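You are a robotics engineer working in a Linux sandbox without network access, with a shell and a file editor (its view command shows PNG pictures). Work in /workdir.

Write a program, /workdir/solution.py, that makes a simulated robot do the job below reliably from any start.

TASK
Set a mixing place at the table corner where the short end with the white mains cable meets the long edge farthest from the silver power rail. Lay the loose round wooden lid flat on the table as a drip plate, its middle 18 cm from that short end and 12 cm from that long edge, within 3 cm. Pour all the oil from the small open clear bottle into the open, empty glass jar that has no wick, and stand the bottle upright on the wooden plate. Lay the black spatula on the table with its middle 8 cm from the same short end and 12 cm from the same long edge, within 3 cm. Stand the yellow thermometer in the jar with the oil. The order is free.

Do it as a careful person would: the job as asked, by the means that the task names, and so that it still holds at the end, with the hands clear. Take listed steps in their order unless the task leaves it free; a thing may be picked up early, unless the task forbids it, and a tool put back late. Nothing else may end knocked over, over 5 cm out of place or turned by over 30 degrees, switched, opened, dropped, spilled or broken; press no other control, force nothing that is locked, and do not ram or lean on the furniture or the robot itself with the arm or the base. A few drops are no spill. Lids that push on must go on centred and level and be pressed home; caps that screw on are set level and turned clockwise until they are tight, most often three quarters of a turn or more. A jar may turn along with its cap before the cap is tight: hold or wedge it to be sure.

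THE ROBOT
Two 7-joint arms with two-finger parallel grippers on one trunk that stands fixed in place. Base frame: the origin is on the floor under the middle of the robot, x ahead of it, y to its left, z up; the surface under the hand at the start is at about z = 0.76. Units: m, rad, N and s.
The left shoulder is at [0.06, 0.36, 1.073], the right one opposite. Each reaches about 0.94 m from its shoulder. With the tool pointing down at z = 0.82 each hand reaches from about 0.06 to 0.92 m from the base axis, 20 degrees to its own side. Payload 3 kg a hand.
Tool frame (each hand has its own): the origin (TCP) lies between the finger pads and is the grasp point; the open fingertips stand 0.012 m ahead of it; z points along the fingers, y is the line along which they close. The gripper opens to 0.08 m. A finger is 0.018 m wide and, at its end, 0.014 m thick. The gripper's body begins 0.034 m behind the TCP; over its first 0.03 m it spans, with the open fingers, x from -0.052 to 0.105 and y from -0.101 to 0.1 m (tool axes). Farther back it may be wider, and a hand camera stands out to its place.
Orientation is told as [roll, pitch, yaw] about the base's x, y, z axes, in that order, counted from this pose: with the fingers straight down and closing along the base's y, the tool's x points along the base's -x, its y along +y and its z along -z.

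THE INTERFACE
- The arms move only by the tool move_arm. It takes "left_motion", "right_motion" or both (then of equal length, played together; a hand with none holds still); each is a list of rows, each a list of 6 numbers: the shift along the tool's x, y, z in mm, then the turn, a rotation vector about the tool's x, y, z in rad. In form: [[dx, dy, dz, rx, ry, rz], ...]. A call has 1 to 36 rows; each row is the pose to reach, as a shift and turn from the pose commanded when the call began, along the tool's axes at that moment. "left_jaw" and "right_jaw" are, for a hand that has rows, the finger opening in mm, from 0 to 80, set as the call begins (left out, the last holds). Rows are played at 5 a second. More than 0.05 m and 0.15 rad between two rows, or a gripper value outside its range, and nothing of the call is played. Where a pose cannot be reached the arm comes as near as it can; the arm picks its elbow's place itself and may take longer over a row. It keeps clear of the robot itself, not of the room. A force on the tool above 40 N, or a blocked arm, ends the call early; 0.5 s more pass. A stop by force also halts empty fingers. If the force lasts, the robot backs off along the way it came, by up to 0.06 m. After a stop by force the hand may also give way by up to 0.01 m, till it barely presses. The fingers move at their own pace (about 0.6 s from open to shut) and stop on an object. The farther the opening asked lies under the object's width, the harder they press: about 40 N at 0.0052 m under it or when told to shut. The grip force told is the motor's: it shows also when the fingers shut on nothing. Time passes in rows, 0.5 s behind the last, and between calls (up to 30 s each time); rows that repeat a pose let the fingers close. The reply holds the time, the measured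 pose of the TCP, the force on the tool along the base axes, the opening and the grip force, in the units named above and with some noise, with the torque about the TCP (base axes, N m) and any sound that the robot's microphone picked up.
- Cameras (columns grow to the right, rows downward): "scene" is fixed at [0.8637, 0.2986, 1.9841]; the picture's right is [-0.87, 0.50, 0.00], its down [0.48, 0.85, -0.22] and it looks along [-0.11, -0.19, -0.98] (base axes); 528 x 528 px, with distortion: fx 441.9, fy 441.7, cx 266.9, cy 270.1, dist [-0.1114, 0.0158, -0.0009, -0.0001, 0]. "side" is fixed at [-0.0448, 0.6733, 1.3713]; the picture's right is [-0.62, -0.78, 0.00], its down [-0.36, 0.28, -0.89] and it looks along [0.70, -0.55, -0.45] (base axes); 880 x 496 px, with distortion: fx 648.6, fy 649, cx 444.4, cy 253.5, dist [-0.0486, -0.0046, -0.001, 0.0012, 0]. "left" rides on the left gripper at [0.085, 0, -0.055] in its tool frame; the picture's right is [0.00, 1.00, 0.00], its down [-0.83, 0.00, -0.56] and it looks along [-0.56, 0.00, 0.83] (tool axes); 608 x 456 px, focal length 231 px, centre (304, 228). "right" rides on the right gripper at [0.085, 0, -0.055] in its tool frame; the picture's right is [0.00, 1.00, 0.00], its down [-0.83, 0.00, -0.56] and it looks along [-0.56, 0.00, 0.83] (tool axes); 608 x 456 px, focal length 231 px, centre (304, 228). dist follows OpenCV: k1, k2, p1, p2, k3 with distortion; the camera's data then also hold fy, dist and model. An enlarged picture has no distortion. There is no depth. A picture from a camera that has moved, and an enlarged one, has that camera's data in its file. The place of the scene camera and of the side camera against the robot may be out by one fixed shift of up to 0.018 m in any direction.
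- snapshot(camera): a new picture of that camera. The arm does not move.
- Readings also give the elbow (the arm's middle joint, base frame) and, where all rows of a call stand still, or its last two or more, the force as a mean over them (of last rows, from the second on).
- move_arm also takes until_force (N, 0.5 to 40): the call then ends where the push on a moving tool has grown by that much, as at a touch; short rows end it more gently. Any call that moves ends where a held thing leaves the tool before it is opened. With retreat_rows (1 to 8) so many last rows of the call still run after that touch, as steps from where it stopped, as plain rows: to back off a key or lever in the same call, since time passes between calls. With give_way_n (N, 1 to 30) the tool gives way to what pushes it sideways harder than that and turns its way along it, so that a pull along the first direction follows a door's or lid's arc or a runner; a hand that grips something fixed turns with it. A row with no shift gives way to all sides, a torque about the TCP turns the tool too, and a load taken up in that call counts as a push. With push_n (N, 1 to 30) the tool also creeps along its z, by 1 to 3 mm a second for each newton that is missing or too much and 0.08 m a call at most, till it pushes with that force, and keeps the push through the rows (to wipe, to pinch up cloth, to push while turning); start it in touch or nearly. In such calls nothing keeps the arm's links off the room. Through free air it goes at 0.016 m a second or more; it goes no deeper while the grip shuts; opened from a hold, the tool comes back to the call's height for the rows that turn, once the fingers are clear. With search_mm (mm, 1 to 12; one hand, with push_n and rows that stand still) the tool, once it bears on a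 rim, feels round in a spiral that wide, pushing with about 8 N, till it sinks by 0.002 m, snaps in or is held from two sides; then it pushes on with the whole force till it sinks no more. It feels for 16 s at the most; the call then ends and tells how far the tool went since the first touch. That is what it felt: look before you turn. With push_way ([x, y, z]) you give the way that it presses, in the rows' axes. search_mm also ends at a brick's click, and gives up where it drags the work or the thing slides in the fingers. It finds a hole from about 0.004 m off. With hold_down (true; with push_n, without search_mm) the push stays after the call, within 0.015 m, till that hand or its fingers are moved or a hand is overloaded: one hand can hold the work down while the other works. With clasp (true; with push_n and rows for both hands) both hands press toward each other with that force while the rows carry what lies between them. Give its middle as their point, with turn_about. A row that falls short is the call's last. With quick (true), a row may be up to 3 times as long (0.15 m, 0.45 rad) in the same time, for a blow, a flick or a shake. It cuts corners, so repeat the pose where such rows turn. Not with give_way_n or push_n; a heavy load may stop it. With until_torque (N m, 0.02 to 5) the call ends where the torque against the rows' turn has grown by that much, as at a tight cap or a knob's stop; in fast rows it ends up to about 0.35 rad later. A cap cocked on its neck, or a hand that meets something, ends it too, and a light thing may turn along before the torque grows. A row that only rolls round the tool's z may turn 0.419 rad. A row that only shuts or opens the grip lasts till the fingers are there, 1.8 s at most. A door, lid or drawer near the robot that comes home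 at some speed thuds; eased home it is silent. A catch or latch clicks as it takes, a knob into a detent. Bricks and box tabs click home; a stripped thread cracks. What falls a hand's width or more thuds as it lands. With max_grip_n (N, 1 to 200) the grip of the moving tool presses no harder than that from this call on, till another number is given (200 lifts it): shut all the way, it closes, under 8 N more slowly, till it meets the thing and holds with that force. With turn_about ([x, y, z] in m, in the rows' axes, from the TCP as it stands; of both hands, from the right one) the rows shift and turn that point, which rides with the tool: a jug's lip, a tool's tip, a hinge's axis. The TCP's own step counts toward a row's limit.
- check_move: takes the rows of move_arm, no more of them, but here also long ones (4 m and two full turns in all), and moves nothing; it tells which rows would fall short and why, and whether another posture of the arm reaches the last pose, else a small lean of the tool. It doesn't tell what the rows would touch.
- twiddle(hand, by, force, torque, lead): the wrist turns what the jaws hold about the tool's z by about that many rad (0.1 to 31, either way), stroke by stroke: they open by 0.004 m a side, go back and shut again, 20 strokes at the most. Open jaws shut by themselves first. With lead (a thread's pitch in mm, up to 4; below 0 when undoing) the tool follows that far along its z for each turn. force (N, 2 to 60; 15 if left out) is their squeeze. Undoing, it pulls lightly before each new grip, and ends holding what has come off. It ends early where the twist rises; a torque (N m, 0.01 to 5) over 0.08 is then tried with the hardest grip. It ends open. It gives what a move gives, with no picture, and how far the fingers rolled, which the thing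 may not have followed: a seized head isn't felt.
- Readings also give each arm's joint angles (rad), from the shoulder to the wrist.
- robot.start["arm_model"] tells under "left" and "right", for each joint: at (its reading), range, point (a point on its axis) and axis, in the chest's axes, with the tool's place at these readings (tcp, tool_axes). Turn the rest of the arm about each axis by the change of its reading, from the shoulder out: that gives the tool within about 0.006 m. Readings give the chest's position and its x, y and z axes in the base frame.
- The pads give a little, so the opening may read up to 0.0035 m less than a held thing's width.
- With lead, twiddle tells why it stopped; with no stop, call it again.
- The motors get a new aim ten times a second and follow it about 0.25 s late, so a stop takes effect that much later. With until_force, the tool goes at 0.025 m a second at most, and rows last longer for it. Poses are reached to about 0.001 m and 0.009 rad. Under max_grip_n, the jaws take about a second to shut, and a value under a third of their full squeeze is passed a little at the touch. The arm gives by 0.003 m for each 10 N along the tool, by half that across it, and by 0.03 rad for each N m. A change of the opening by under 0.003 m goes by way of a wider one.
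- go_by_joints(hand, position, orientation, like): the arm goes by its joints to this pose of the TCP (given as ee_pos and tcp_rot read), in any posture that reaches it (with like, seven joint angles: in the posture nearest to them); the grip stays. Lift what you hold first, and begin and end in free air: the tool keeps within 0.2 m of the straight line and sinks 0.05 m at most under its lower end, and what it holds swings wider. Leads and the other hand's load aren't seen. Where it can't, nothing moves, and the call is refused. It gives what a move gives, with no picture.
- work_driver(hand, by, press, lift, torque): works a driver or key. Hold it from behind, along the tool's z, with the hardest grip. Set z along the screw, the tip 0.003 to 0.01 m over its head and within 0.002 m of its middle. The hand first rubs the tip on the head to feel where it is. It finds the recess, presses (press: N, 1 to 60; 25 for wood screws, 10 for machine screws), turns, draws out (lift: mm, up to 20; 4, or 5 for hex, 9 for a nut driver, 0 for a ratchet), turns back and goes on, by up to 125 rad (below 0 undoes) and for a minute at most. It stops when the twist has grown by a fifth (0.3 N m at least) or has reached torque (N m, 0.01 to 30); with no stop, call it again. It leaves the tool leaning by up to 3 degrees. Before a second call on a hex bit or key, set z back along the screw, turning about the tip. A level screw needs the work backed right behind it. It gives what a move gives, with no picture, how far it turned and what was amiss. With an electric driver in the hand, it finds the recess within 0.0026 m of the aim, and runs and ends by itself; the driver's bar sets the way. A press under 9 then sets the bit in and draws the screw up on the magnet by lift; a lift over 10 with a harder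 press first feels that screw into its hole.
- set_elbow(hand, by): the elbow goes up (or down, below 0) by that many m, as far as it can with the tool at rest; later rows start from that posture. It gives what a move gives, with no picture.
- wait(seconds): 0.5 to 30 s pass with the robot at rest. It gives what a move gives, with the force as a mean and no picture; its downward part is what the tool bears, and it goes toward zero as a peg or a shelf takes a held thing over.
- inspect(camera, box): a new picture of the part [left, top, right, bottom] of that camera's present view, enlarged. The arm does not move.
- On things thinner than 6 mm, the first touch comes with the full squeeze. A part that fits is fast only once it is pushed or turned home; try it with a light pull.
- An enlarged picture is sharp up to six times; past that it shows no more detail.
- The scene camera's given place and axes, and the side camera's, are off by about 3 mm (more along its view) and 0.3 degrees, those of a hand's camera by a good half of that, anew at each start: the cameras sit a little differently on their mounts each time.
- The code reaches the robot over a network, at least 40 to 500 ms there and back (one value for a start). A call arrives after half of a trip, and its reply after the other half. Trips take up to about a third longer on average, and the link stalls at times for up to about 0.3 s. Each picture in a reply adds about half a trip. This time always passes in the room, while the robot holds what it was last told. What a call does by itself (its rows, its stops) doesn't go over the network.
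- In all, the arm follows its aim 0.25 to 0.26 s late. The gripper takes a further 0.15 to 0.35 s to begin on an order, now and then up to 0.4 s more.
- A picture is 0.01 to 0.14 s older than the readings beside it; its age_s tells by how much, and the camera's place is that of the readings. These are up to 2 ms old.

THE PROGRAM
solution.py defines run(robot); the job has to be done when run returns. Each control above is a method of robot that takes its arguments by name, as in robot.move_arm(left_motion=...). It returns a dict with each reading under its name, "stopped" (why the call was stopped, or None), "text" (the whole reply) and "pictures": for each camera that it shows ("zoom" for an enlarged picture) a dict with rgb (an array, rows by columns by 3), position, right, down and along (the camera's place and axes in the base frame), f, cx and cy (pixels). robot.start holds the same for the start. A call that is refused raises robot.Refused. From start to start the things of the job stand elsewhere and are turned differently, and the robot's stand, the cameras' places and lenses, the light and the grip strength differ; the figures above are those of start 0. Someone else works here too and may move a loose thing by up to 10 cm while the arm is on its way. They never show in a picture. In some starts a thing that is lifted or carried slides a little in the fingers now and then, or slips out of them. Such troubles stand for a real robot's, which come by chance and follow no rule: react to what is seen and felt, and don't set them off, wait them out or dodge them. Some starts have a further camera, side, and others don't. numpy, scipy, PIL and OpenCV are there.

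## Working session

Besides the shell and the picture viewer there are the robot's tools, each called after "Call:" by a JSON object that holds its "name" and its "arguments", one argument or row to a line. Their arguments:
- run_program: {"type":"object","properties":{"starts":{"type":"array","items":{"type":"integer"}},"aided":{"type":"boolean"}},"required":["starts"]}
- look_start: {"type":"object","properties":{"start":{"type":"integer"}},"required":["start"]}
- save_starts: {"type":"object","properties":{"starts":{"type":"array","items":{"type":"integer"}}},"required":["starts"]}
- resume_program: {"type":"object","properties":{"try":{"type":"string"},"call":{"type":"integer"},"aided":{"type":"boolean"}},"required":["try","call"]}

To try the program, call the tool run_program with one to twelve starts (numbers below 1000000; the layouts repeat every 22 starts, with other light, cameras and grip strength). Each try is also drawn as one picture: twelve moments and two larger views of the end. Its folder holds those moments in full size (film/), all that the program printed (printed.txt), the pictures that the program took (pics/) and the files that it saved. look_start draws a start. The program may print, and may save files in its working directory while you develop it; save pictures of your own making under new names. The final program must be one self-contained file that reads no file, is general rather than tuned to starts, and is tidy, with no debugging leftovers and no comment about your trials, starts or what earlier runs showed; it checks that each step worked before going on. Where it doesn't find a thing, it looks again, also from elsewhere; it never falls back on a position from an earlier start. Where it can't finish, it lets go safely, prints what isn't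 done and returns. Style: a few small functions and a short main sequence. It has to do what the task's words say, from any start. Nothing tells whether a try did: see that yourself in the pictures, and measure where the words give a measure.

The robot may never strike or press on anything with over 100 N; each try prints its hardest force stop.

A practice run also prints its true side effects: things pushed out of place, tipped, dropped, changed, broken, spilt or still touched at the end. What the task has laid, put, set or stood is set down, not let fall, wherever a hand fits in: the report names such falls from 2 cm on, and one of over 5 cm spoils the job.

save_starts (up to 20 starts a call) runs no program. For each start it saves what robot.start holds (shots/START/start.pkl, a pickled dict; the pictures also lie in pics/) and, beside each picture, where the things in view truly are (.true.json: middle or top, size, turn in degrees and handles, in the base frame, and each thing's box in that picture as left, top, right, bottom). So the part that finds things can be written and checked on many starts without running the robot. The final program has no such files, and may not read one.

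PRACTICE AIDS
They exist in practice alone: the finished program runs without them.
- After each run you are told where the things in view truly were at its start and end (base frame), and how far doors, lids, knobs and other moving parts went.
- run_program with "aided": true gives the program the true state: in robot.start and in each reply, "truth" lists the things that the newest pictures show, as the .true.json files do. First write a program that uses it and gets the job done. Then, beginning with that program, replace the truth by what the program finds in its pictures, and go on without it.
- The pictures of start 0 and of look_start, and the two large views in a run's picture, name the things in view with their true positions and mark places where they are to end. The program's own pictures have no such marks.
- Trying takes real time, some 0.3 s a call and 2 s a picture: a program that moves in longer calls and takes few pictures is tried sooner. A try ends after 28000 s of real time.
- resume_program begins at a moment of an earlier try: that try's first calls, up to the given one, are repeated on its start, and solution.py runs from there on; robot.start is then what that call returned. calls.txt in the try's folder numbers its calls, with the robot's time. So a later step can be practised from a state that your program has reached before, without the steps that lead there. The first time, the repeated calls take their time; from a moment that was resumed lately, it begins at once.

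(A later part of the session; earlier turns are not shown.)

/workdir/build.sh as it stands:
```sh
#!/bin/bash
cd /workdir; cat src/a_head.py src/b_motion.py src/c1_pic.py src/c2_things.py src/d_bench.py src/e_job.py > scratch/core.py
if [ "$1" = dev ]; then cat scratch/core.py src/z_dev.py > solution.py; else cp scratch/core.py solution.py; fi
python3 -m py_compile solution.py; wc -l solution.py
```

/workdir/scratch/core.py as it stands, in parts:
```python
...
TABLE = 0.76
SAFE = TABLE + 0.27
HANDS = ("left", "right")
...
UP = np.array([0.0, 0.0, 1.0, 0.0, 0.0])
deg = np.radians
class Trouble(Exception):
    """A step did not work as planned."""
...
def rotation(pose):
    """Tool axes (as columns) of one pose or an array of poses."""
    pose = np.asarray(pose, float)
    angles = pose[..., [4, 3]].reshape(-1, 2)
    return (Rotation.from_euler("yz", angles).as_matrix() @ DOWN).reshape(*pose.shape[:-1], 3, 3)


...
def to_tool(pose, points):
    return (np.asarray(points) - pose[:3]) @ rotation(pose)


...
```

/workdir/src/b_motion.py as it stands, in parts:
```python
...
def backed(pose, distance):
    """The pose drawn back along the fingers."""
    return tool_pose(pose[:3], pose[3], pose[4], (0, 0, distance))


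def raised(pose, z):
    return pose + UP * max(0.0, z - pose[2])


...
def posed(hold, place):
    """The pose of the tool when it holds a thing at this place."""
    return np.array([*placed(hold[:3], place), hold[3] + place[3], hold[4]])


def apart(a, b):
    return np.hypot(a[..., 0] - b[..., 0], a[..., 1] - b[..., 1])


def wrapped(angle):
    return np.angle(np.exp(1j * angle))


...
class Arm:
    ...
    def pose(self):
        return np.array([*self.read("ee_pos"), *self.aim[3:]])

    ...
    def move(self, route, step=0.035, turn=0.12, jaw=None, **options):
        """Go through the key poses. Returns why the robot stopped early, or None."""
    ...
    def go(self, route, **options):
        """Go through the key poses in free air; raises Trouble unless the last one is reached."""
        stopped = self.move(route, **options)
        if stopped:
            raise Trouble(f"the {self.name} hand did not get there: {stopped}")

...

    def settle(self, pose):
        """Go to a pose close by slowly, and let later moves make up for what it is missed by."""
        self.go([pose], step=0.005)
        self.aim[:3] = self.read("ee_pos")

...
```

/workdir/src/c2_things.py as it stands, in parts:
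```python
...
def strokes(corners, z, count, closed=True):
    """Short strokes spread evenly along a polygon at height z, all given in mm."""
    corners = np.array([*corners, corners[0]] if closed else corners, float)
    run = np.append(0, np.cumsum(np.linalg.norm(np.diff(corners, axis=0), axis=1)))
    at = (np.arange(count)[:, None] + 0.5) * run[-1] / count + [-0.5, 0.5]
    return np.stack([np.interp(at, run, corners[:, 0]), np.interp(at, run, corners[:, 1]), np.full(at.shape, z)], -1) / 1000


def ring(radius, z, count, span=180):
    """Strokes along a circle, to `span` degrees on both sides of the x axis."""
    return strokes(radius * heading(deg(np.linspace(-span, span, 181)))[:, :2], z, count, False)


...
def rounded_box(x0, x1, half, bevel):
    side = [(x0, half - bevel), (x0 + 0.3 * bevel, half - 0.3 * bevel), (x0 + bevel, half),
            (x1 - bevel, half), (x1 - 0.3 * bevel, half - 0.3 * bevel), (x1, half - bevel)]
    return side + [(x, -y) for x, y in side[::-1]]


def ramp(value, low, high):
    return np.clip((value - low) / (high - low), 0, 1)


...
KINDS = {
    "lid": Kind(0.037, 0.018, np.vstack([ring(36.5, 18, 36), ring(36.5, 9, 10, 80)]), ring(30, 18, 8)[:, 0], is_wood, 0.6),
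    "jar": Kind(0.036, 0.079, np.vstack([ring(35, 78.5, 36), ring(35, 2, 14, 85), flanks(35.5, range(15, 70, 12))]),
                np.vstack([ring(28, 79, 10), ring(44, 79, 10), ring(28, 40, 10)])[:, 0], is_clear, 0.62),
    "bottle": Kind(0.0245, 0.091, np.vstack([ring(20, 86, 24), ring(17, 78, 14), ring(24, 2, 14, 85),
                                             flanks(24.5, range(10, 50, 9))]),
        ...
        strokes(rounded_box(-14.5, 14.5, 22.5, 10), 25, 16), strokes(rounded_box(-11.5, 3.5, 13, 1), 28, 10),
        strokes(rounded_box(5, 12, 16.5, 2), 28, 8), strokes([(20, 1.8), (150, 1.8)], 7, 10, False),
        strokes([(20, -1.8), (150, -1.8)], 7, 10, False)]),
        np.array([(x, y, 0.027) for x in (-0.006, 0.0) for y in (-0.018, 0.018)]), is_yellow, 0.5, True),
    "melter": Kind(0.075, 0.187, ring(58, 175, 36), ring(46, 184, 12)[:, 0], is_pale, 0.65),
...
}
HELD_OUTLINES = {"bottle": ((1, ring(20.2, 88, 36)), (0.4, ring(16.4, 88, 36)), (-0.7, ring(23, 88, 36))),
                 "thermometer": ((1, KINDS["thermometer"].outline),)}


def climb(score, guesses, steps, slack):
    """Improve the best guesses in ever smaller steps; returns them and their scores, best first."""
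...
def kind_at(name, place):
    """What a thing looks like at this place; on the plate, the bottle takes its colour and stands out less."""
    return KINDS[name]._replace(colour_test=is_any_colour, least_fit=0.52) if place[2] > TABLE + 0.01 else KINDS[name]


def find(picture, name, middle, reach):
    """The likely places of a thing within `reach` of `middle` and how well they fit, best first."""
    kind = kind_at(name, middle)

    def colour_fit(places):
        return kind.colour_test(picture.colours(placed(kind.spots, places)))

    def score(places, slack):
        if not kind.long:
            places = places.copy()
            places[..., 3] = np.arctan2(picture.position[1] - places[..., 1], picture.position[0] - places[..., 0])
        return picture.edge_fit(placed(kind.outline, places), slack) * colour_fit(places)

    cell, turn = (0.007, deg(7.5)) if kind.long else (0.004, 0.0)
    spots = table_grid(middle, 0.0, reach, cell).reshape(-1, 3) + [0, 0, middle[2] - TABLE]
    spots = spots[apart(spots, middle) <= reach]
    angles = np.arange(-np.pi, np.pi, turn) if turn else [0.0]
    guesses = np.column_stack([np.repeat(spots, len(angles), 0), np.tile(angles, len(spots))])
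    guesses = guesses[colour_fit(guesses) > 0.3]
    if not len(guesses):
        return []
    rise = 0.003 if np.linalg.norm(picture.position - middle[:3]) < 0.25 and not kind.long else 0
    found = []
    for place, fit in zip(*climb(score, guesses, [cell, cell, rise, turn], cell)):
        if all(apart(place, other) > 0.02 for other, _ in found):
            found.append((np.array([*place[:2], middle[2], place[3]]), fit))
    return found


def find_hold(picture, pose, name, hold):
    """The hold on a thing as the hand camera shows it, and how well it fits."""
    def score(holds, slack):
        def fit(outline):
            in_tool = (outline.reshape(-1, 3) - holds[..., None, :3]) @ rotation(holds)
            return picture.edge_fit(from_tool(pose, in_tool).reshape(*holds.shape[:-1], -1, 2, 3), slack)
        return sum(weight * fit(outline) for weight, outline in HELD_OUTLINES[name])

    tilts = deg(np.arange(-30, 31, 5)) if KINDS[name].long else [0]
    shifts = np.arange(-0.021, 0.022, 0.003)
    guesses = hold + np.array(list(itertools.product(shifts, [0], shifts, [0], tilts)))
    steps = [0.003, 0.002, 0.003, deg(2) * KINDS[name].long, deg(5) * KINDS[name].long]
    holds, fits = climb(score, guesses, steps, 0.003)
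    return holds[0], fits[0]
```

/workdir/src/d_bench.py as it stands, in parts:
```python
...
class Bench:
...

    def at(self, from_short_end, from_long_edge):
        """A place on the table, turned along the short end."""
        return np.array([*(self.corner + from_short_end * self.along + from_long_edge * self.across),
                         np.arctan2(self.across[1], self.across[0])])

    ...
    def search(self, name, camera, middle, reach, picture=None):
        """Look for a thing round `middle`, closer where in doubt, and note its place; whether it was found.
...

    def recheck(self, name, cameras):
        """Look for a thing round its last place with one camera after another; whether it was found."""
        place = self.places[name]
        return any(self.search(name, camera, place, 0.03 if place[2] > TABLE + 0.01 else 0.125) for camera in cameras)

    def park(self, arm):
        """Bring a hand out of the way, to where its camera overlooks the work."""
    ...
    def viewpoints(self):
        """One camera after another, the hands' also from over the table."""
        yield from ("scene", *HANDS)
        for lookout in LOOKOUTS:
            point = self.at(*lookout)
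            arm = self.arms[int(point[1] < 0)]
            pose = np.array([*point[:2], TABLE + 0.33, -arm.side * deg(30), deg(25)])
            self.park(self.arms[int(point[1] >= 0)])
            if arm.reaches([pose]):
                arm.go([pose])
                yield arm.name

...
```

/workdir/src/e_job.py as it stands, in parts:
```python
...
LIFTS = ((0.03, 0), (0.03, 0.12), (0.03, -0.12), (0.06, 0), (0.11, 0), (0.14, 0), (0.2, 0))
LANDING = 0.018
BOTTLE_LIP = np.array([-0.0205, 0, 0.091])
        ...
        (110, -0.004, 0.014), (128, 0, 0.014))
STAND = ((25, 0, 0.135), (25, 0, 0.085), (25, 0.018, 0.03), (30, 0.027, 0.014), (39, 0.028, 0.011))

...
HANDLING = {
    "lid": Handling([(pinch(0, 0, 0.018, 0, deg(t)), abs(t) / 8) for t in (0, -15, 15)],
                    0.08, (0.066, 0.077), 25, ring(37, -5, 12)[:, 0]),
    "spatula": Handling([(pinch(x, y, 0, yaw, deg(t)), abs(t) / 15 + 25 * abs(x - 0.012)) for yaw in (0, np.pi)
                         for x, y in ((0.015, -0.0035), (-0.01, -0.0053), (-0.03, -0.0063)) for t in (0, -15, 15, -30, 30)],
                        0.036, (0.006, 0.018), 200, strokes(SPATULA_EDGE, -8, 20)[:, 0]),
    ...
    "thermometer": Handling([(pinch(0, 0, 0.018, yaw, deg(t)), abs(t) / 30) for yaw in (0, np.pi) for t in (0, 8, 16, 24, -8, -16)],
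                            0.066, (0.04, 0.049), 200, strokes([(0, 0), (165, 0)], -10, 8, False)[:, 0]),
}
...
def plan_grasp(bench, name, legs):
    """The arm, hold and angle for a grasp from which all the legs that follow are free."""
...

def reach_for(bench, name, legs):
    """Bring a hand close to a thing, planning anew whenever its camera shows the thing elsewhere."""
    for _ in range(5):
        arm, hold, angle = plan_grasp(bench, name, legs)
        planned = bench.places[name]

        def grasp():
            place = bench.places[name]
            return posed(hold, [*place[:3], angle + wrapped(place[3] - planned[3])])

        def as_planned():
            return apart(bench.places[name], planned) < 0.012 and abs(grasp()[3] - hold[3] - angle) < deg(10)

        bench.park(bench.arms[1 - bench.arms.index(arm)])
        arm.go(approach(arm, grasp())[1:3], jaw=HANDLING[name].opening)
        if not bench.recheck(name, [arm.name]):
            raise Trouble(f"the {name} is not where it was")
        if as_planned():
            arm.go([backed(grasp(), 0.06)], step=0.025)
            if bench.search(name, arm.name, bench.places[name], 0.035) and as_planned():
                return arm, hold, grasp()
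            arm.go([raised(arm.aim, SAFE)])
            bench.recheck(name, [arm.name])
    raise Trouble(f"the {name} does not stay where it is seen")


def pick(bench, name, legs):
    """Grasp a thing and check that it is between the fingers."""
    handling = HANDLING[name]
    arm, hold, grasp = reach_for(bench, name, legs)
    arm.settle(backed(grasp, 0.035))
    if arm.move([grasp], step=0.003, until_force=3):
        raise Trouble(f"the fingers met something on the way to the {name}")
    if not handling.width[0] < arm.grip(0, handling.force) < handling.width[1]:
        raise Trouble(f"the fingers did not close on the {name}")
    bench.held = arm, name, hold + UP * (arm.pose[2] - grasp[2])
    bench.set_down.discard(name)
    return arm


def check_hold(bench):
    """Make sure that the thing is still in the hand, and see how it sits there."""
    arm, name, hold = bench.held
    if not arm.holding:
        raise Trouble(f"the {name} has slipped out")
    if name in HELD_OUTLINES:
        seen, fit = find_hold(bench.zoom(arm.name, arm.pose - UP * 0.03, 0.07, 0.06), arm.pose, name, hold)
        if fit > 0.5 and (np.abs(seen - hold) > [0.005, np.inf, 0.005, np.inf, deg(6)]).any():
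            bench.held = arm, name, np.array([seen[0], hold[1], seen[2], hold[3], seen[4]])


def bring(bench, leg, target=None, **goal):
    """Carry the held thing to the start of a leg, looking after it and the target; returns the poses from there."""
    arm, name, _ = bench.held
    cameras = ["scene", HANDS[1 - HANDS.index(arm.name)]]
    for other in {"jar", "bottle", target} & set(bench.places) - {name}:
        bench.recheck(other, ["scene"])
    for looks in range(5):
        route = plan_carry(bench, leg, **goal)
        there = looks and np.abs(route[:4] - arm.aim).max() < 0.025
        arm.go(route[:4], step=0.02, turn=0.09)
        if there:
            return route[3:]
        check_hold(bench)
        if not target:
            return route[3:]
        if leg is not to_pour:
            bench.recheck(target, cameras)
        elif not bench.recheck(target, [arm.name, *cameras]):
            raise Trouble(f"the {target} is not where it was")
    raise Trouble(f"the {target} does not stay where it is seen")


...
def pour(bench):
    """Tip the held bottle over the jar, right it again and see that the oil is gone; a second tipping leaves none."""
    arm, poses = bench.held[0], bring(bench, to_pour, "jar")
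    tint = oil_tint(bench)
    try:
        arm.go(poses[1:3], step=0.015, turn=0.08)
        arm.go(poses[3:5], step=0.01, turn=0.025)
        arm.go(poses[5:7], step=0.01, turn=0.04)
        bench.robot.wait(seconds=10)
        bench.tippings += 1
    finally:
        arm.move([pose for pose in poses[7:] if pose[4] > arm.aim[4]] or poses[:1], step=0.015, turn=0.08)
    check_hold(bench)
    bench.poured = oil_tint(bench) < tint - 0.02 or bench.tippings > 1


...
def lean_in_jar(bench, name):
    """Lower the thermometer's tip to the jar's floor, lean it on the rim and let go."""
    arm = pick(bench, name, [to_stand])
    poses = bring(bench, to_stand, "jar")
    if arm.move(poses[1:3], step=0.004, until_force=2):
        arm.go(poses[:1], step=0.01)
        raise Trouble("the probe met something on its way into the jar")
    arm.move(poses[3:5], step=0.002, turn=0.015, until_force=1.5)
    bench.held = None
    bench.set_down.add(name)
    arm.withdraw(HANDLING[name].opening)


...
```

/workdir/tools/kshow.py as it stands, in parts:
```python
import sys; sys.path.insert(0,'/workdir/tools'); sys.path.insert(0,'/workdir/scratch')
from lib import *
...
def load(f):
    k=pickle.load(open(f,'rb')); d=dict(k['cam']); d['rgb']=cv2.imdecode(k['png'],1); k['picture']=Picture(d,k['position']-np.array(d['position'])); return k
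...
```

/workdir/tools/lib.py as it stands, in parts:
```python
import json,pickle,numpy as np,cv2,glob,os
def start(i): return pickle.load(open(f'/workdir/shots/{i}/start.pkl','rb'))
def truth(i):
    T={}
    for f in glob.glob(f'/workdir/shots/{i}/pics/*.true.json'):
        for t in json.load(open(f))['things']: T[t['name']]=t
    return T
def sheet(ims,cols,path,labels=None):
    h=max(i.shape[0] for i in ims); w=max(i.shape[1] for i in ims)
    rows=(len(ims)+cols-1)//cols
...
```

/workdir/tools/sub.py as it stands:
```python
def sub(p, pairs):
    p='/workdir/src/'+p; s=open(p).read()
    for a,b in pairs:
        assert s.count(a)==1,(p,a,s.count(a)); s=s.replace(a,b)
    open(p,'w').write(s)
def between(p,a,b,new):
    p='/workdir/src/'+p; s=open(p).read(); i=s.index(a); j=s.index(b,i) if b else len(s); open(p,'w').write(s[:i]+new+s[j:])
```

```bash
cd /workdir && python3 tools/brief.py 018_start26 018_start23 016_start18 018_start24| cut -c1-420; awk '/^106 /,/^129 /' runs/018_start26/log.txt | sed -e 's/q\[[^]]*\]//' | cut -c1-200; python3 tools/kshow.py 018_start26:1*_hold 018_start23:1*_hold 016_start18:1*_hold
```

```text
== 018_start26 
  9 lid right x0.000 yaw64 p0 [16 gap 0.0724] [22 touch z 0.7762] 
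  31 spatula left x0.015 yaw-45 p15 [38 gap 0.0098] 
  54 bottle left x0.002 yaw-193 p62 [61 gap 0.0393] [hold 1.13 0.,0.2,-3.7 -0.d] <67 jar d0.23 0.81/0.60 ERR5> tint0.041 [hold 1.05 0.,-0.2,-4.1 -0.d] tint-0.009 [hold 1.25 0.4,-0.2,-2.2 -0.d] [87 touch z 0.8528] 
  99 thermometer left x0.000 yaw-43 p8 [106 gap 0.0442] [hold 0.89 3.4,0.8,13.9 5.6d] [hold 0.91 -0.4,0.2,-1.1 -0.6d] [127 touch z 0.9176]
== 018_start23 
  12 lid right x0.000 yaw77 p0 [19 gap 0.0725] [25 touch z 0.7761] 
  34 spatula left x-0.030 yaw-45 p0 [41 gap 0.0121] 
  56 bottle left x0.002 yaw-190 p62 [63 gap 0.039] [hold 1.14 -1.9,-0.2,-4.5 -0.d] tint0.374 [hold 1.14 -0.7,0.2,-3.7 -0.d] tint0.201 [hold 1.12 -1.1,-0.2,-4.1 -0.d] [88 touch z 0.8524] 
  100 thermometer left x0.000 yaw-43 p0 [107 gap 0.0444] [hold 0.81 -1.9,0.,2.3 2.5d] [120 touch z 0.9142]
== 016_start18 
  7 lid right x0.000 yaw64 p0 [14 gap 0.0723] [20 touch z 0.7833] 
  28 spatula left x0.015 yaw-45 p30 [35 gap 0.0095] <37 bottle d1.3 0.71/0.63 ERR122> [43 touch z 0.7777] 
  51 bottle left x0.002 yaw-193 p62 [58 gap 0.0392] [hold 1.26 -0.4,0.,0.8 -0.d] tint0.051 [hold 1.22 -0.4,0.2,1.5 -0.d] tint-0.004 [hold 1.31 -1.1,-0.2,2.6 -0.d] [84 touch z 0.8668] 
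  95 thermometer left x0.000 yaw-42 p8 [102 gap 0.0443] [hold 0.91 1.5,0.2,-3.4 3.1d]
== 018_start24 
  9 lid right x0.000 yaw74 p0 [16 gap 0.0724] 
  31 spatula left x0.015 yaw-45 p0 [38 gap 0.0102] 
  53 bottle left x0.002 yaw-194 p62 [60 gap 0.0392] [hold 1.21 -2.2,0.5,-7.1 -0.d] tint0.044 [hold 1.19 0.4,0.2,0.4 0.d] tint-0.016 [hold 1.25 0.,0.2,-0.4 0.d] [85 touch z 0.8538] 
  97 thermometer left x0.000 yaw-44 p8 [104 gap 0.0446] [hold 0.91 -2.6,0.2,-4.1 0.6d] [115 touch z 0.9074]
106 t=205.2 move_arm left_jaw=0 max_grip_n=200 left[7] p[0.7477, 0.2129, 0.7765] r[0.002, 0.14, -0.754] F[0.5, 1.3, 0.0] gap 0.0442 g31.8 
107 t=None inspect camera=scene box=[268, 181, 370, 283]
   FIND jar d=1.30 reach=0.125 fits 0.33/0.32/0.27 err right 9.4 xy 58.5,36.1 0.2s
108 t=None inspect camera=scene box=[261, 177, 349, 265]
   FIND bottle d=1.32 reach=0.03 fits 0.83/0.35 err right 0.0 xy -0.6,-0.6 0.1s
109 t=None check_move  every row is in reach
   CARRY to_stand z 0.806 mid [0.572 0.268] to [ 0.49   0.102  1.039 -1.491 -0.995] 2s
110 t=211.8 move_arm  left[26] p[0.4902, 0.1041, 1.0381] r[-0.003, -0.998, -1.485] F[-0.9, 0.6, 1.2] gap 0.0436 g29.9 
      TRUTH thermometer [0.489, 0.123, 0.973] y-176.0 t155
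111 t=None inspect camera=left box=[47, 239, 569, 456]
   HOLD thermometer fit 0.89 change mm [ 3.4  0.8 13.9] deg [-0.7  5.6] now [3.4000e-03 8.0000e-04 3.0400e-02 3.1285e+00 2.3780e-01]
112 t=None inspect camera=scene box=[268, 181, 370, 283]
   FIND jar d=1.30 reach=0.125 fits 0.49/0.35/0.35 err right -0.4 xy -2.2,-1.4 0.2s
113 t=None inspect camera=scene box=[296, 206, 384, 294]
   FIND jar d=1.31 reach=0.014 fits 0.48 err right -0.3 xy -2.5,-1.4 0.1s
114 t=None inspect camera=right box=[305, 237, 406, 313]
   FIND jar d=0.85 reach=0.125 fits 0.62/0.41/0.34 err right -1.1 xy 0.0,-3.2 0.2s
115 t=None inspect camera=right box=[331, 251, 432, 327]
   FIND jar d=0.84 reach=0.014 fits 0.62 err right -0.9 xy -0.2,-3.2 0.1s
116 t=None inspect camera=right box=[333, 259, 434, 335]
   FIND jar d=0.89 reach=0.014 fits 0.43 err right 10.8 xy 8.8,55.3 0.1s
117 t=None check_move  every row is in reach
   CARRY to_stand z 1.039 mid [0.49  0.109] to [ 0.489  0.116  1.042 -1.491 -0.897] 1s
118 t=217.5 move_arm  left[5] p[0.4887, 0.1178, 1.0395] r[0.007, -0.901, -1.494] F[-0.1, -0.3, -0.8] gap 0.0436 g29.5 
      TRUTH thermometer [0.487, 0.143, 0.977] y-176.0 t149
119 t=None inspect camera=left box=[38, 248, 580, 456]
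   HOLD thermometer fit 0.91 change mm [-0.4  0.2 -1.1] deg [-0.  -0.6] now [3.0000e-03 2.0000e-04 2.9200e-02 3.1416e+00 2.2690e-01]
120 t=None inspect camera=scene box=[268, 181, 370, 283]
   FIND jar d=1.30 reach=0.125 fits 0.56/0.31/0.29 err right -0.2 xy -2.2,-1.2 0.2s
121 t=None inspect camera=right box=[305, 237, 406, 313]
   FIND jar d=0.85 reach=0.125 fits 0.60/0.42/0.35 err right -1.3 xy -1.0,-6.4 0.3s
122 t=None inspect camera=right box=[333, 259, 434, 335]
   FIND jar d=0.89 reach=0.014 fits 0.43 err right 10.3 xy 9.3,55.3 0.1s
123 t=None check_move  every row is in reach
   CARRY to_stand z 1.042 mid [0.489 0.116] to [ 0.489  0.116  1.042 -1.491 -0.897] 1s
124 t=222.9 move_arm  left[5] p[0.4888, 0.1177, 1.0395] r[0.007, -0.901, -1.494] F[-0.5, -0.5, -0.7] gap 0.0436 g29.6 
125 t=226.4 move_arm until_force=2 left[15] p[0.4885, 0.1198, 0.9836] r[0.007, -0.902, -1.494] F[0.4, -0.6, -0.2] gap 0.0436 g30.2 
      TRUTH thermometer [0.487, 0.145, 0.921] y-176.0 t149
126 t=229.8 move_arm until_force=2 left[14] p[0.4865, 0.1347, 0.9358] r[0.0, -0.901, -1.489] F[0.5, -1.1, -1.2] gap 0.0436 g30.2 
      TRUTH candle jar [0.482, 0.156, 0.8] y-11.0 t0; thermometer [0.485, 0.156, 0.871] y-175.0 t153
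127 t=232.7 move_arm until_force=1.5 left[25] p[0.4874, 0.1308, 0.9176] r[0.002, -0.817, -1.492] F[0.6, -2.9, 3.5] gap 0.0436 g30.1  STOPPED stopped in row 12 (left hand): the force on the tool change
      TRUTH thermometer [0.486, 0.153, 0.853] y-176.0 t152
128 t=235.1 move_arm left_jaw=66.0 max_grip_n=200 left[7] p[0.4878, 0.1322, 0.9165] r[0.002, -0.817, -1.492] F[0.2, -0.1, 0.0] gap 0.0657 g0.1 
      TRUTH thermometer [0.489, 0.136, 0.843] y-177.0 t139
129 t=237.3 move_arm  left[8] p[0.4853, 0.1471, 0.9305] r[0.002, -0.817, -1.492] F[0.4, 0.2, -0.2] gap 0.0657 g0.1 
```

View /workdir/view/a.png

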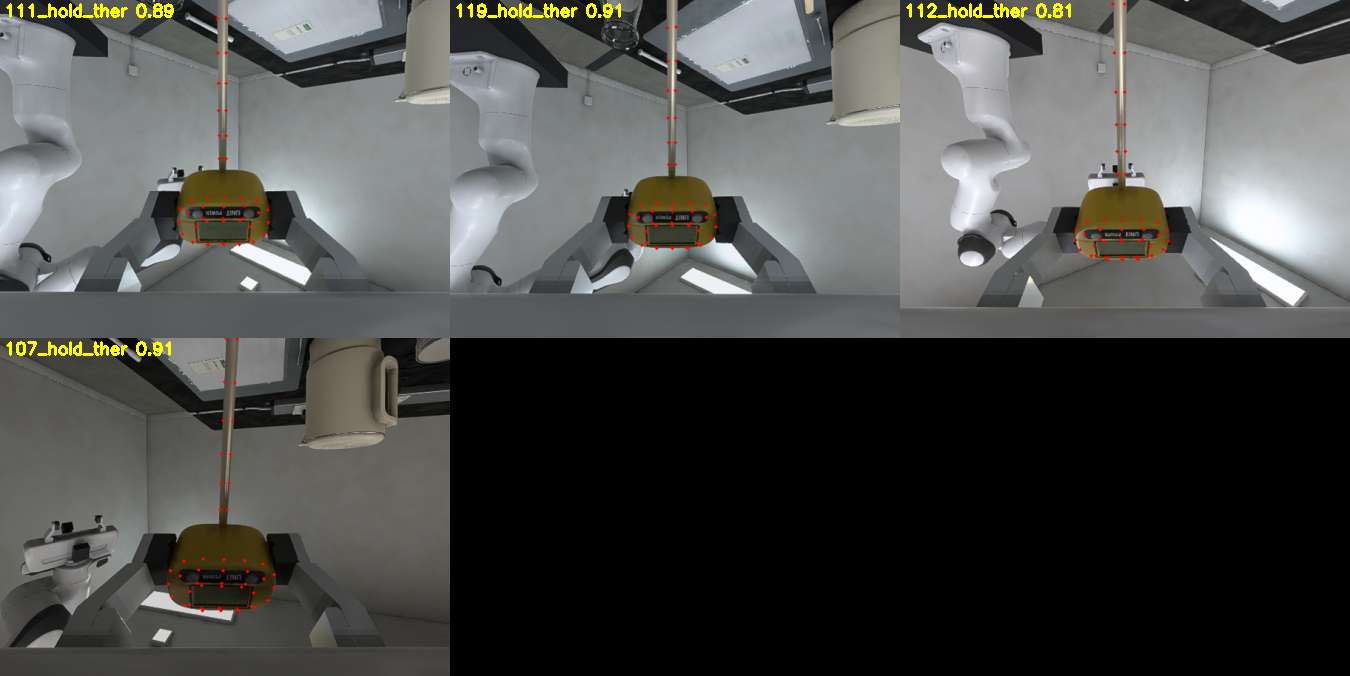

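```bash
cd /workdir && cat > tools/holds.py <<'E'
import sys; sys.path.insert(0,'/workdir/tools')
from kshow import *
name=sys.argv[1]
for pre in sys.argv[2:]:
  for d in sorted(glob.glob(f'/workdir/runs/{pre}*')):
    out=[]; first=None
    for f in sorted(glob.glob(d+f'/k_*_hold_{name[:4]}.pkl')):
        k=load(f); first=k['hold'] if first is None else first
        h,fit=find_hold(k['picture'],k['pose'],name,first)
        t=k['truth'][{'bottle':'oil bottle'}.get(name,name)]
        mid=np.array([0.069,0,0.015]) if name=='thermometer' else np.array([0,0,0.0455])
        true=to_tool(k['pose'],np.array(t['centre']))
        e=lambda h:np.round(1000*(to_tool(h,mid)-true)@rotation(h).T)[[0,2]].astype(int)
        out.append(f'{fit:.2f} prior{e(first)} seen{e(h)}'+(f' p{np.degrees(h[4]-first[4]):.0f}' if name=='thermometer' else ''))
    print(d.split('/')[-1],' | '.join(out))
E
python3 tools/holds.py bottle 015 016 018
python3 - <<'E'
import sys; sys.path.insert(0,'/workdir/tools')
from sub import *
sub('c2_things.py',[('''    tilts = deg(np.arange(-30, 31, 5)) if KINDS[name].long else [0]
    shifts = np.arange(-0.021, 0.022, 0.003)
    guesses = hold + np.array(list(itertools.product(shifts, [0], shifts, [0], tilts)))
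    steps = [0.003, 0.002, 0.003, deg(2) * KINDS[name].long, deg(5) * KINDS[name].long]
    holds, fits = climb(score, guesses, steps, 0.003)
''','''    shifts = np.arange(-0.021, 0.022, 0.003)
    guesses = hold + np.array(list(itertools.product(shifts, [0], shifts, [0], [0])))
    holds, fits = climb(score, guesses, [0.003, 0.002, 0.003, deg(2) * KINDS[name].long, 0], 0.003)
''')])
E
./build.sh dev; python3 tools/holds.py thermometer 015 016 018
```

```text
015_start11 1.15 prior[-2  0] seen[-2  2] | 1.19 prior[-2  0] seen[-2  2] | 1.17 prior[-2  0] seen[-2  3]
015_start12 1.22 prior[0 0] seen[-1  2] | 1.22 prior[0 0] seen[-1  0] | 1.17 prior[0 0] seen[-1  1]
015_start13 1.19 prior[2 0] seen[1 3] | 1.18 prior[ 2 -1] seen[1 4] | 1.08 prior[ 3 -1] seen[1 4]
015_start14 1.26 prior[1 0] seen[-1  5] | 1.29 prior[1 1] seen[0 5] | 1.18 prior[2 0] seen[1 5]
016_start15 1.28 prior[1 0] seen[0 2] | 1.22 prior[2 0] seen[0 0] | 1.19 prior[2 0] seen[1 3]
016_start16 1.26 prior[ 1 -1] seen[1 5] | 1.24 prior[2 0] seen[2 5] | 1.28 prior[ 2 -1] seen[0 5]
016_start17 1.27 prior[-2  0] seen[-1  8] | 1.21 prior[-1  0] seen[-1  8] | 1.08 prior[-1  0] seen[ 0 10]
016_start18 1.26 prior[ 0 11] seen[ 1 11] | 1.22 prior[ 2 11] seen[2 9] | 1.31 prior[-1 12] seen[0 9]
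016_start19 1.18 prior[-1  0] seen[0 0] | 1.14 prior[0 0] seen[ 0 -1] | 1.24 prior[0 0] seen[0 0]
016_start20 1.25 prior[-1  0] seen[-1  4] | 1.20 prior[-1 -1] seen[-1  2] | 1.14 prior[-2  0] seen[-2  4]
016_start21 1.24 prior[-1  0] seen[-3  5] | 1.28 prior[-1  0] seen[-3  4] | 1.13 prior[-1  0] seen[-3  4]
016_start6 1.33 prior[0 0] seen[-1  4] | 1.26 prior[2 1] seen[2 4] | 1.18 prior[3 2] seen[2 2]
018_start22 1.33 prior[4 0] seen[2 3] | 1.30 prior[3 1] seen[2 3] | 1.20 prior[4 0] seen[1 3]
018_start23 1.14 prior[-1  0] seen[1 4] | 1.14 prior[-1 -1] seen[0 3] | 1.12 prior[0 0] seen[1 4]
018_start24 1.21 prior[-1  0] seen[1 7] | 1.20 prior[ 2 -1] seen[3 7] | 1.24 prior[2 0] seen[5 8]
018_start25 1.31 prior[1 0] seen[1 5] | 1.27 prior[1 0] seen[0 5] | 1.28 prior[2 0] seen[1 5]
018_start26 1.13 prior[-3  0] seen[-3  4] | 1.05 prior[0 0] seen[0 4] | 1.25 prior[0 0] seen[-1  2]
018_start27 1.29 prior[1 0] seen[-1  4] | 1.20 prior[1 0] seen[-1  5] | 1.19 prior[1 0] seen[-1  6]
018_start28 1.21 prior[1 0] seen[1 7] | 1.20 prior[1 0] seen[1 8] | 1.19 prior[1 0] seen[1 7] | 1.17 prior[1 0] seen[0 7]
018_start29 1.30 prior[1 0] seen[1 1] | 1.23 prior[2 0] seen[1 2] | 1.20 prior[ 1 -1] seen[0 2] | 1.18 prior[1 1] seen[0 5]
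018_start30 1.24 prior[1 0] seen[0 7] | 1.22 prior[ 1 -1] seen[0 7] | 1.19 prior[1 0] seen[0 7]
018_start31 1.13 prior[-2 -2] seen[-2 -1] | 1.12 prior[-2 -3] seen[-2 -2] | 1.16 prior[-2 -3] seen[-2  0]
1169 solution.py
015_start11 0.91 prior[1 0] seen[ 2 -1] p-0 | 0.93 prior[2 0] seen[ 3 -1] p-0
015_start12 0.90 prior[ 2 -1] seen[3 3] p-0 | 0.85 prior[ 3 -1] seen[2 2] p-0 | 0.90 prior[ 2 -1] seen[3 3] p-0
015_start13 0.89 prior[3 0] seen[5 6] p-0 | 0.89 prior[2 0] seen[2 4] p-0
015_start14 0.86 prior[3 0] seen[2 1] p-0 | 0.88 prior[2 0] seen[2 2] p-0
016_start15 0.91 prior[ 0 -1] seen[2 2] p-0
016_start16 0.90 prior[2 0] seen[2 4] p-0
016_start17 0.86 prior[7 0] seen[5 2] p-0
016_start18 0.88 prior[ 4 -1] seen[4 3] p-0
016_start19 0.90 prior[0 0] seen[1 0] p-0
016_start20 0.87 prior[3 0] seen[2 0] p-0
016_start21 0.94 prior[1 0] seen[4 4] p-0
016_start6 0.89 prior[2 0] seen[1 1] p-0
018_start22 0.86 prior[-1  1] seen[0 4] p-0
018_start23 0.79 prior[0 4] seen[4 2] p0
018_start24 0.90 prior[ 1 -1] seen[3 4] p-0
018_start25 0.96 prior[0 0] seen[2 2] p0
018_start26 0.83 prior[2 9] seen[ 2 -2] p-0 | 0.86 prior[2 9] seen[3 0] p-0
018_start27 0.90 prior[ 0 -1] seen[2 0] p-0
018_start28 0.88 prior[1 0] seen[4 5] p-0
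018_start29 0.91 prior[-1  0] seen[1 1] p-0
018_start30 0.89 prior[2 0] seen[4 3] p-0
018_start31 0.83 prior[-1  0] seen[ 1 -1] p0
```

```bash
cd /workdir && cp -r src scratch/src_before_019 && python3 - <<'E'
import sys; sys.path.insert(0,'/workdir/tools')
from sub import *
sub('b_motion.py',[('''    def settle(self, pose):
        """Go to a pose close by slowly, and let later moves make up for what it is missed by."""
        self.go([pose], step=0.005)
''','''    def settle(self, pose, step=0.005):
        """Go to a pose, and let later moves make up for what it is missed by."""
        self.go([pose], step=step)
''')])
sub('c2_things.py',[
('''def ramp(value''','''def probe(y, z):
    """Strokes along both sides of the thermometer's probe."""
    return np.vstack([strokes([(20, y + side), (150, y + side)], z, 10, False) for side in (1.8, -1.8)])


def ramp(value'''),
('''        strokes(rounded_box(5, 12, 16.5, 2), 28, 8), strokes([(20, 1.8), (150, 1.8)], 7, 10, False),
        strokes([(20, -1.8), (150, -1.8)], 7, 10, False)]),
''','''        strokes(rounded_box(5, 12, 16.5, 2), 28, 8), probe(0, 7)]),
'''),
('''HELD_OUTLINES = {"bottle": ((1, ring(20.2, 88, 36)), (0.4, ring(16.4, 88, 36)), (-0.7, ring(23, 88, 36))),
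                 "thermometer": ((1, KINDS["thermometer"].outline),)}
''','''FACE_DOWN_OR_ON_EDGE = [
    KINDS["thermometer"]._replace(outline=np.vstack([strokes(rounded_box(-14.5, 14.5, half, bevel), top, 20), probe(y, z)]),
                                  spots=ring(7, top, 6)[:, 0])
    for half, bevel, top, y, z in ((22.5, 10, 22, 0, 20), (13, 4, 38, 7, 12), (13, 4, 38, -7, 12))]
HELD_OUTLINES = {"bottle": ((1, ring(20.2, 88, 36)), (0.4, ring(16.4, 88, 36)), (-0.7, ring(23, 88, 36))),
                 "thermometer": ((1, KINDS["thermometer"].outline - [0, 0, 0.002]),)}
'''),
('''def find(picture, name, middle, reach):
    """The likely places of a thing within `reach` of `middle` and how well they fit, best first."""
    kind = kind_at(name, middle)

    def colour_fit''','''def match(picture, kind, middle, reach):
    """The places within `reach` of `middle` that look like this kind and how well they fit, best first."""
    def colour_fit'''),
('''def find_hold(''','''def find(picture, name, middle, reach):
    """The likely places of a thing and their fits; a thermometer may have tumbled."""
    def best_fit(found):
        return found[0][1] if found else 0

    found = match(picture, kind_at(name, middle), middle, reach)
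    if name == "thermometer" and best_fit(found) < 0.65:
        return max([found] + [match(picture, kind, middle, reach) for kind in FACE_DOWN_OR_ON_EDGE], key=best_fit)
    return found


def find_hold('''),
])
sub('d_bench.py',[('''    def recheck(self, name, cameras):
        """Look for a thing round its last place with one camera after another; whether it was found."""
        place = self.places[name]
        return any(self.search(name, camera, place, 0.03 if place[2] > TABLE + 0.01 else 0.125) for camera in cameras)
''','''    def recheck(self, name, cameras, reach=0.125):
        """Look for a thing round its last place with one camera after another; whether it was found."""
        place = self.places[name]
        reach = min(reach, 0.03) if place[2] > TABLE + 0.01 else reach
        return any(self.search(name, camera, place, reach) for camera in cameras)
''')])
between('e_job.py','def reach_for(','def pick(','''def close_in(bench, arm, name, hold, angle):
    """Bring the hand near a thing in stages, looking at each; the grasp, or None if the thing is not as planned."""
    planned = bench.places[name]
    grasp = posed(hold, [*planned[:3], angle])
    arm.go([raised(arm.aim, SAFE)], jaw=HANDLING[name].opening)
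    for distance, height, step, reach in ((0.06, SAFE, 0.035, 0.125), (0.06, TABLE, 0.025, 0.035), (0.035, TABLE, 0.005, 0.02)):
        arm.settle(raised(backed(grasp, distance), height), step)
        seen = bench.recheck(name, [arm.name], reach)
        place = bench.places[name]
        turn = wrapped(place[3] - planned[3])
        if not seen or apart(place, planned) > 0.012 or abs(turn) > deg(10):
            return None
        grasp = posed(hold, [*place[:3], angle + turn])
    return grasp


def reach_for(bench, name, legs):
    """Bring a hand close to a thing, planning anew whenever its camera shows the thing elsewhere."""
    for _ in range(5):
        arm, hold, angle = plan_grasp(bench, name, legs)
        bench.park(bench.other(arm))
        grasp = close_in(bench, arm, name, hold, angle)
        if grasp is not None:
            return arm, hold, grasp
        arm.go([raised(arm.aim, SAFE)])
        if not bench.recheck(name, [arm.name]):
            raise Trouble(f"the {name} is not where it was")
    raise Trouble(f"the {name} does not stay where it is seen")


''')
sub('d_bench.py',[('''    def at(self, from_short_end''','''    def other(self, arm):
        return self.arms[1 - self.arms.index(arm)]

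    def at(self, from_short_end'''),('self.park(self.arms[int(point[1] >= 0)])','self.park(self.other(arm))')])
sub('e_job.py',[
('''    arm.settle(backed(grasp, 0.035))
''',''),
('LANDING = 0.018','LANDING = 0.022'),
('STAND = ((25, 0, 0.135), (25, 0, 0.085), (25, 0.018, 0.03), (30, 0.027, 0.014), (39, 0.028, 0.011))','STAND = ((25, 0, 0.135), (25, 0, 0.085), (25, 0.013, 0.035), (40.5, 0.032, 0.017))'),
('0.066, (0.04, 0.049), 200','0.066, (0.021, 0.049), 200'),
('''        if fit > 0.5 and (np.abs(seen - hold) > [0.005, np.inf, 0.005, np.inf, deg(6)]).any():
            bench.held = arm, name, np.array([seen[0], hold[1], seen[2], hold[3], seen[4]])
''','''        slide = (seen - hold) * [1, 0, name == "thermometer", 0, 0]
        if fit > 0.7 and np.linalg.norm(slide) > 0.005:
            bench.held = arm, name, hold + slide
'''),
('''cameras = ["scene", HANDS[1 - HANDS.index(arm.name)]]''','''cameras = ["scene", bench.other(arm).name]'''),
('''        arm.go(poses[3:5], step=0.01, turn=0.025)
''','''        bench.recheck("jar", [arm.name], 0.01)
        arm.go(poses[3:5], step=0.01, turn=0.025)
'''),
('''    if arm.move(poses[1:3], step=0.004, until_force=2):
        arm.go(poses[:1], step=0.01)
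        raise Trouble("the probe met something on its way into the jar")
    arm.move(poses[3:5], step=0.002, turn=0.015, until_force=1.5)
''','''    leaning = (arm.move([poses[3] + UP * higher], step=0.002, turn=0.015, until_force=3) for higher in (0, 0.003, 0.006))
    if arm.move(poses[1:3], step=0.004, until_force=2) or all(leaning):
        arm.go([pose for pose in poses[2::-1] if pose[2] > arm.aim[2]], step=0.01)
        raise Trouble("the probe met something on its way into the jar")
    arm.move([arm.aim - UP * 0.005], step=0.001, until_force=1.5)
'''),
])
E
./build.sh dev; python3 tools/kshow.py 018_start29:155,158,159,166_find_th,169,170
```

```text
1196 solution.py
```

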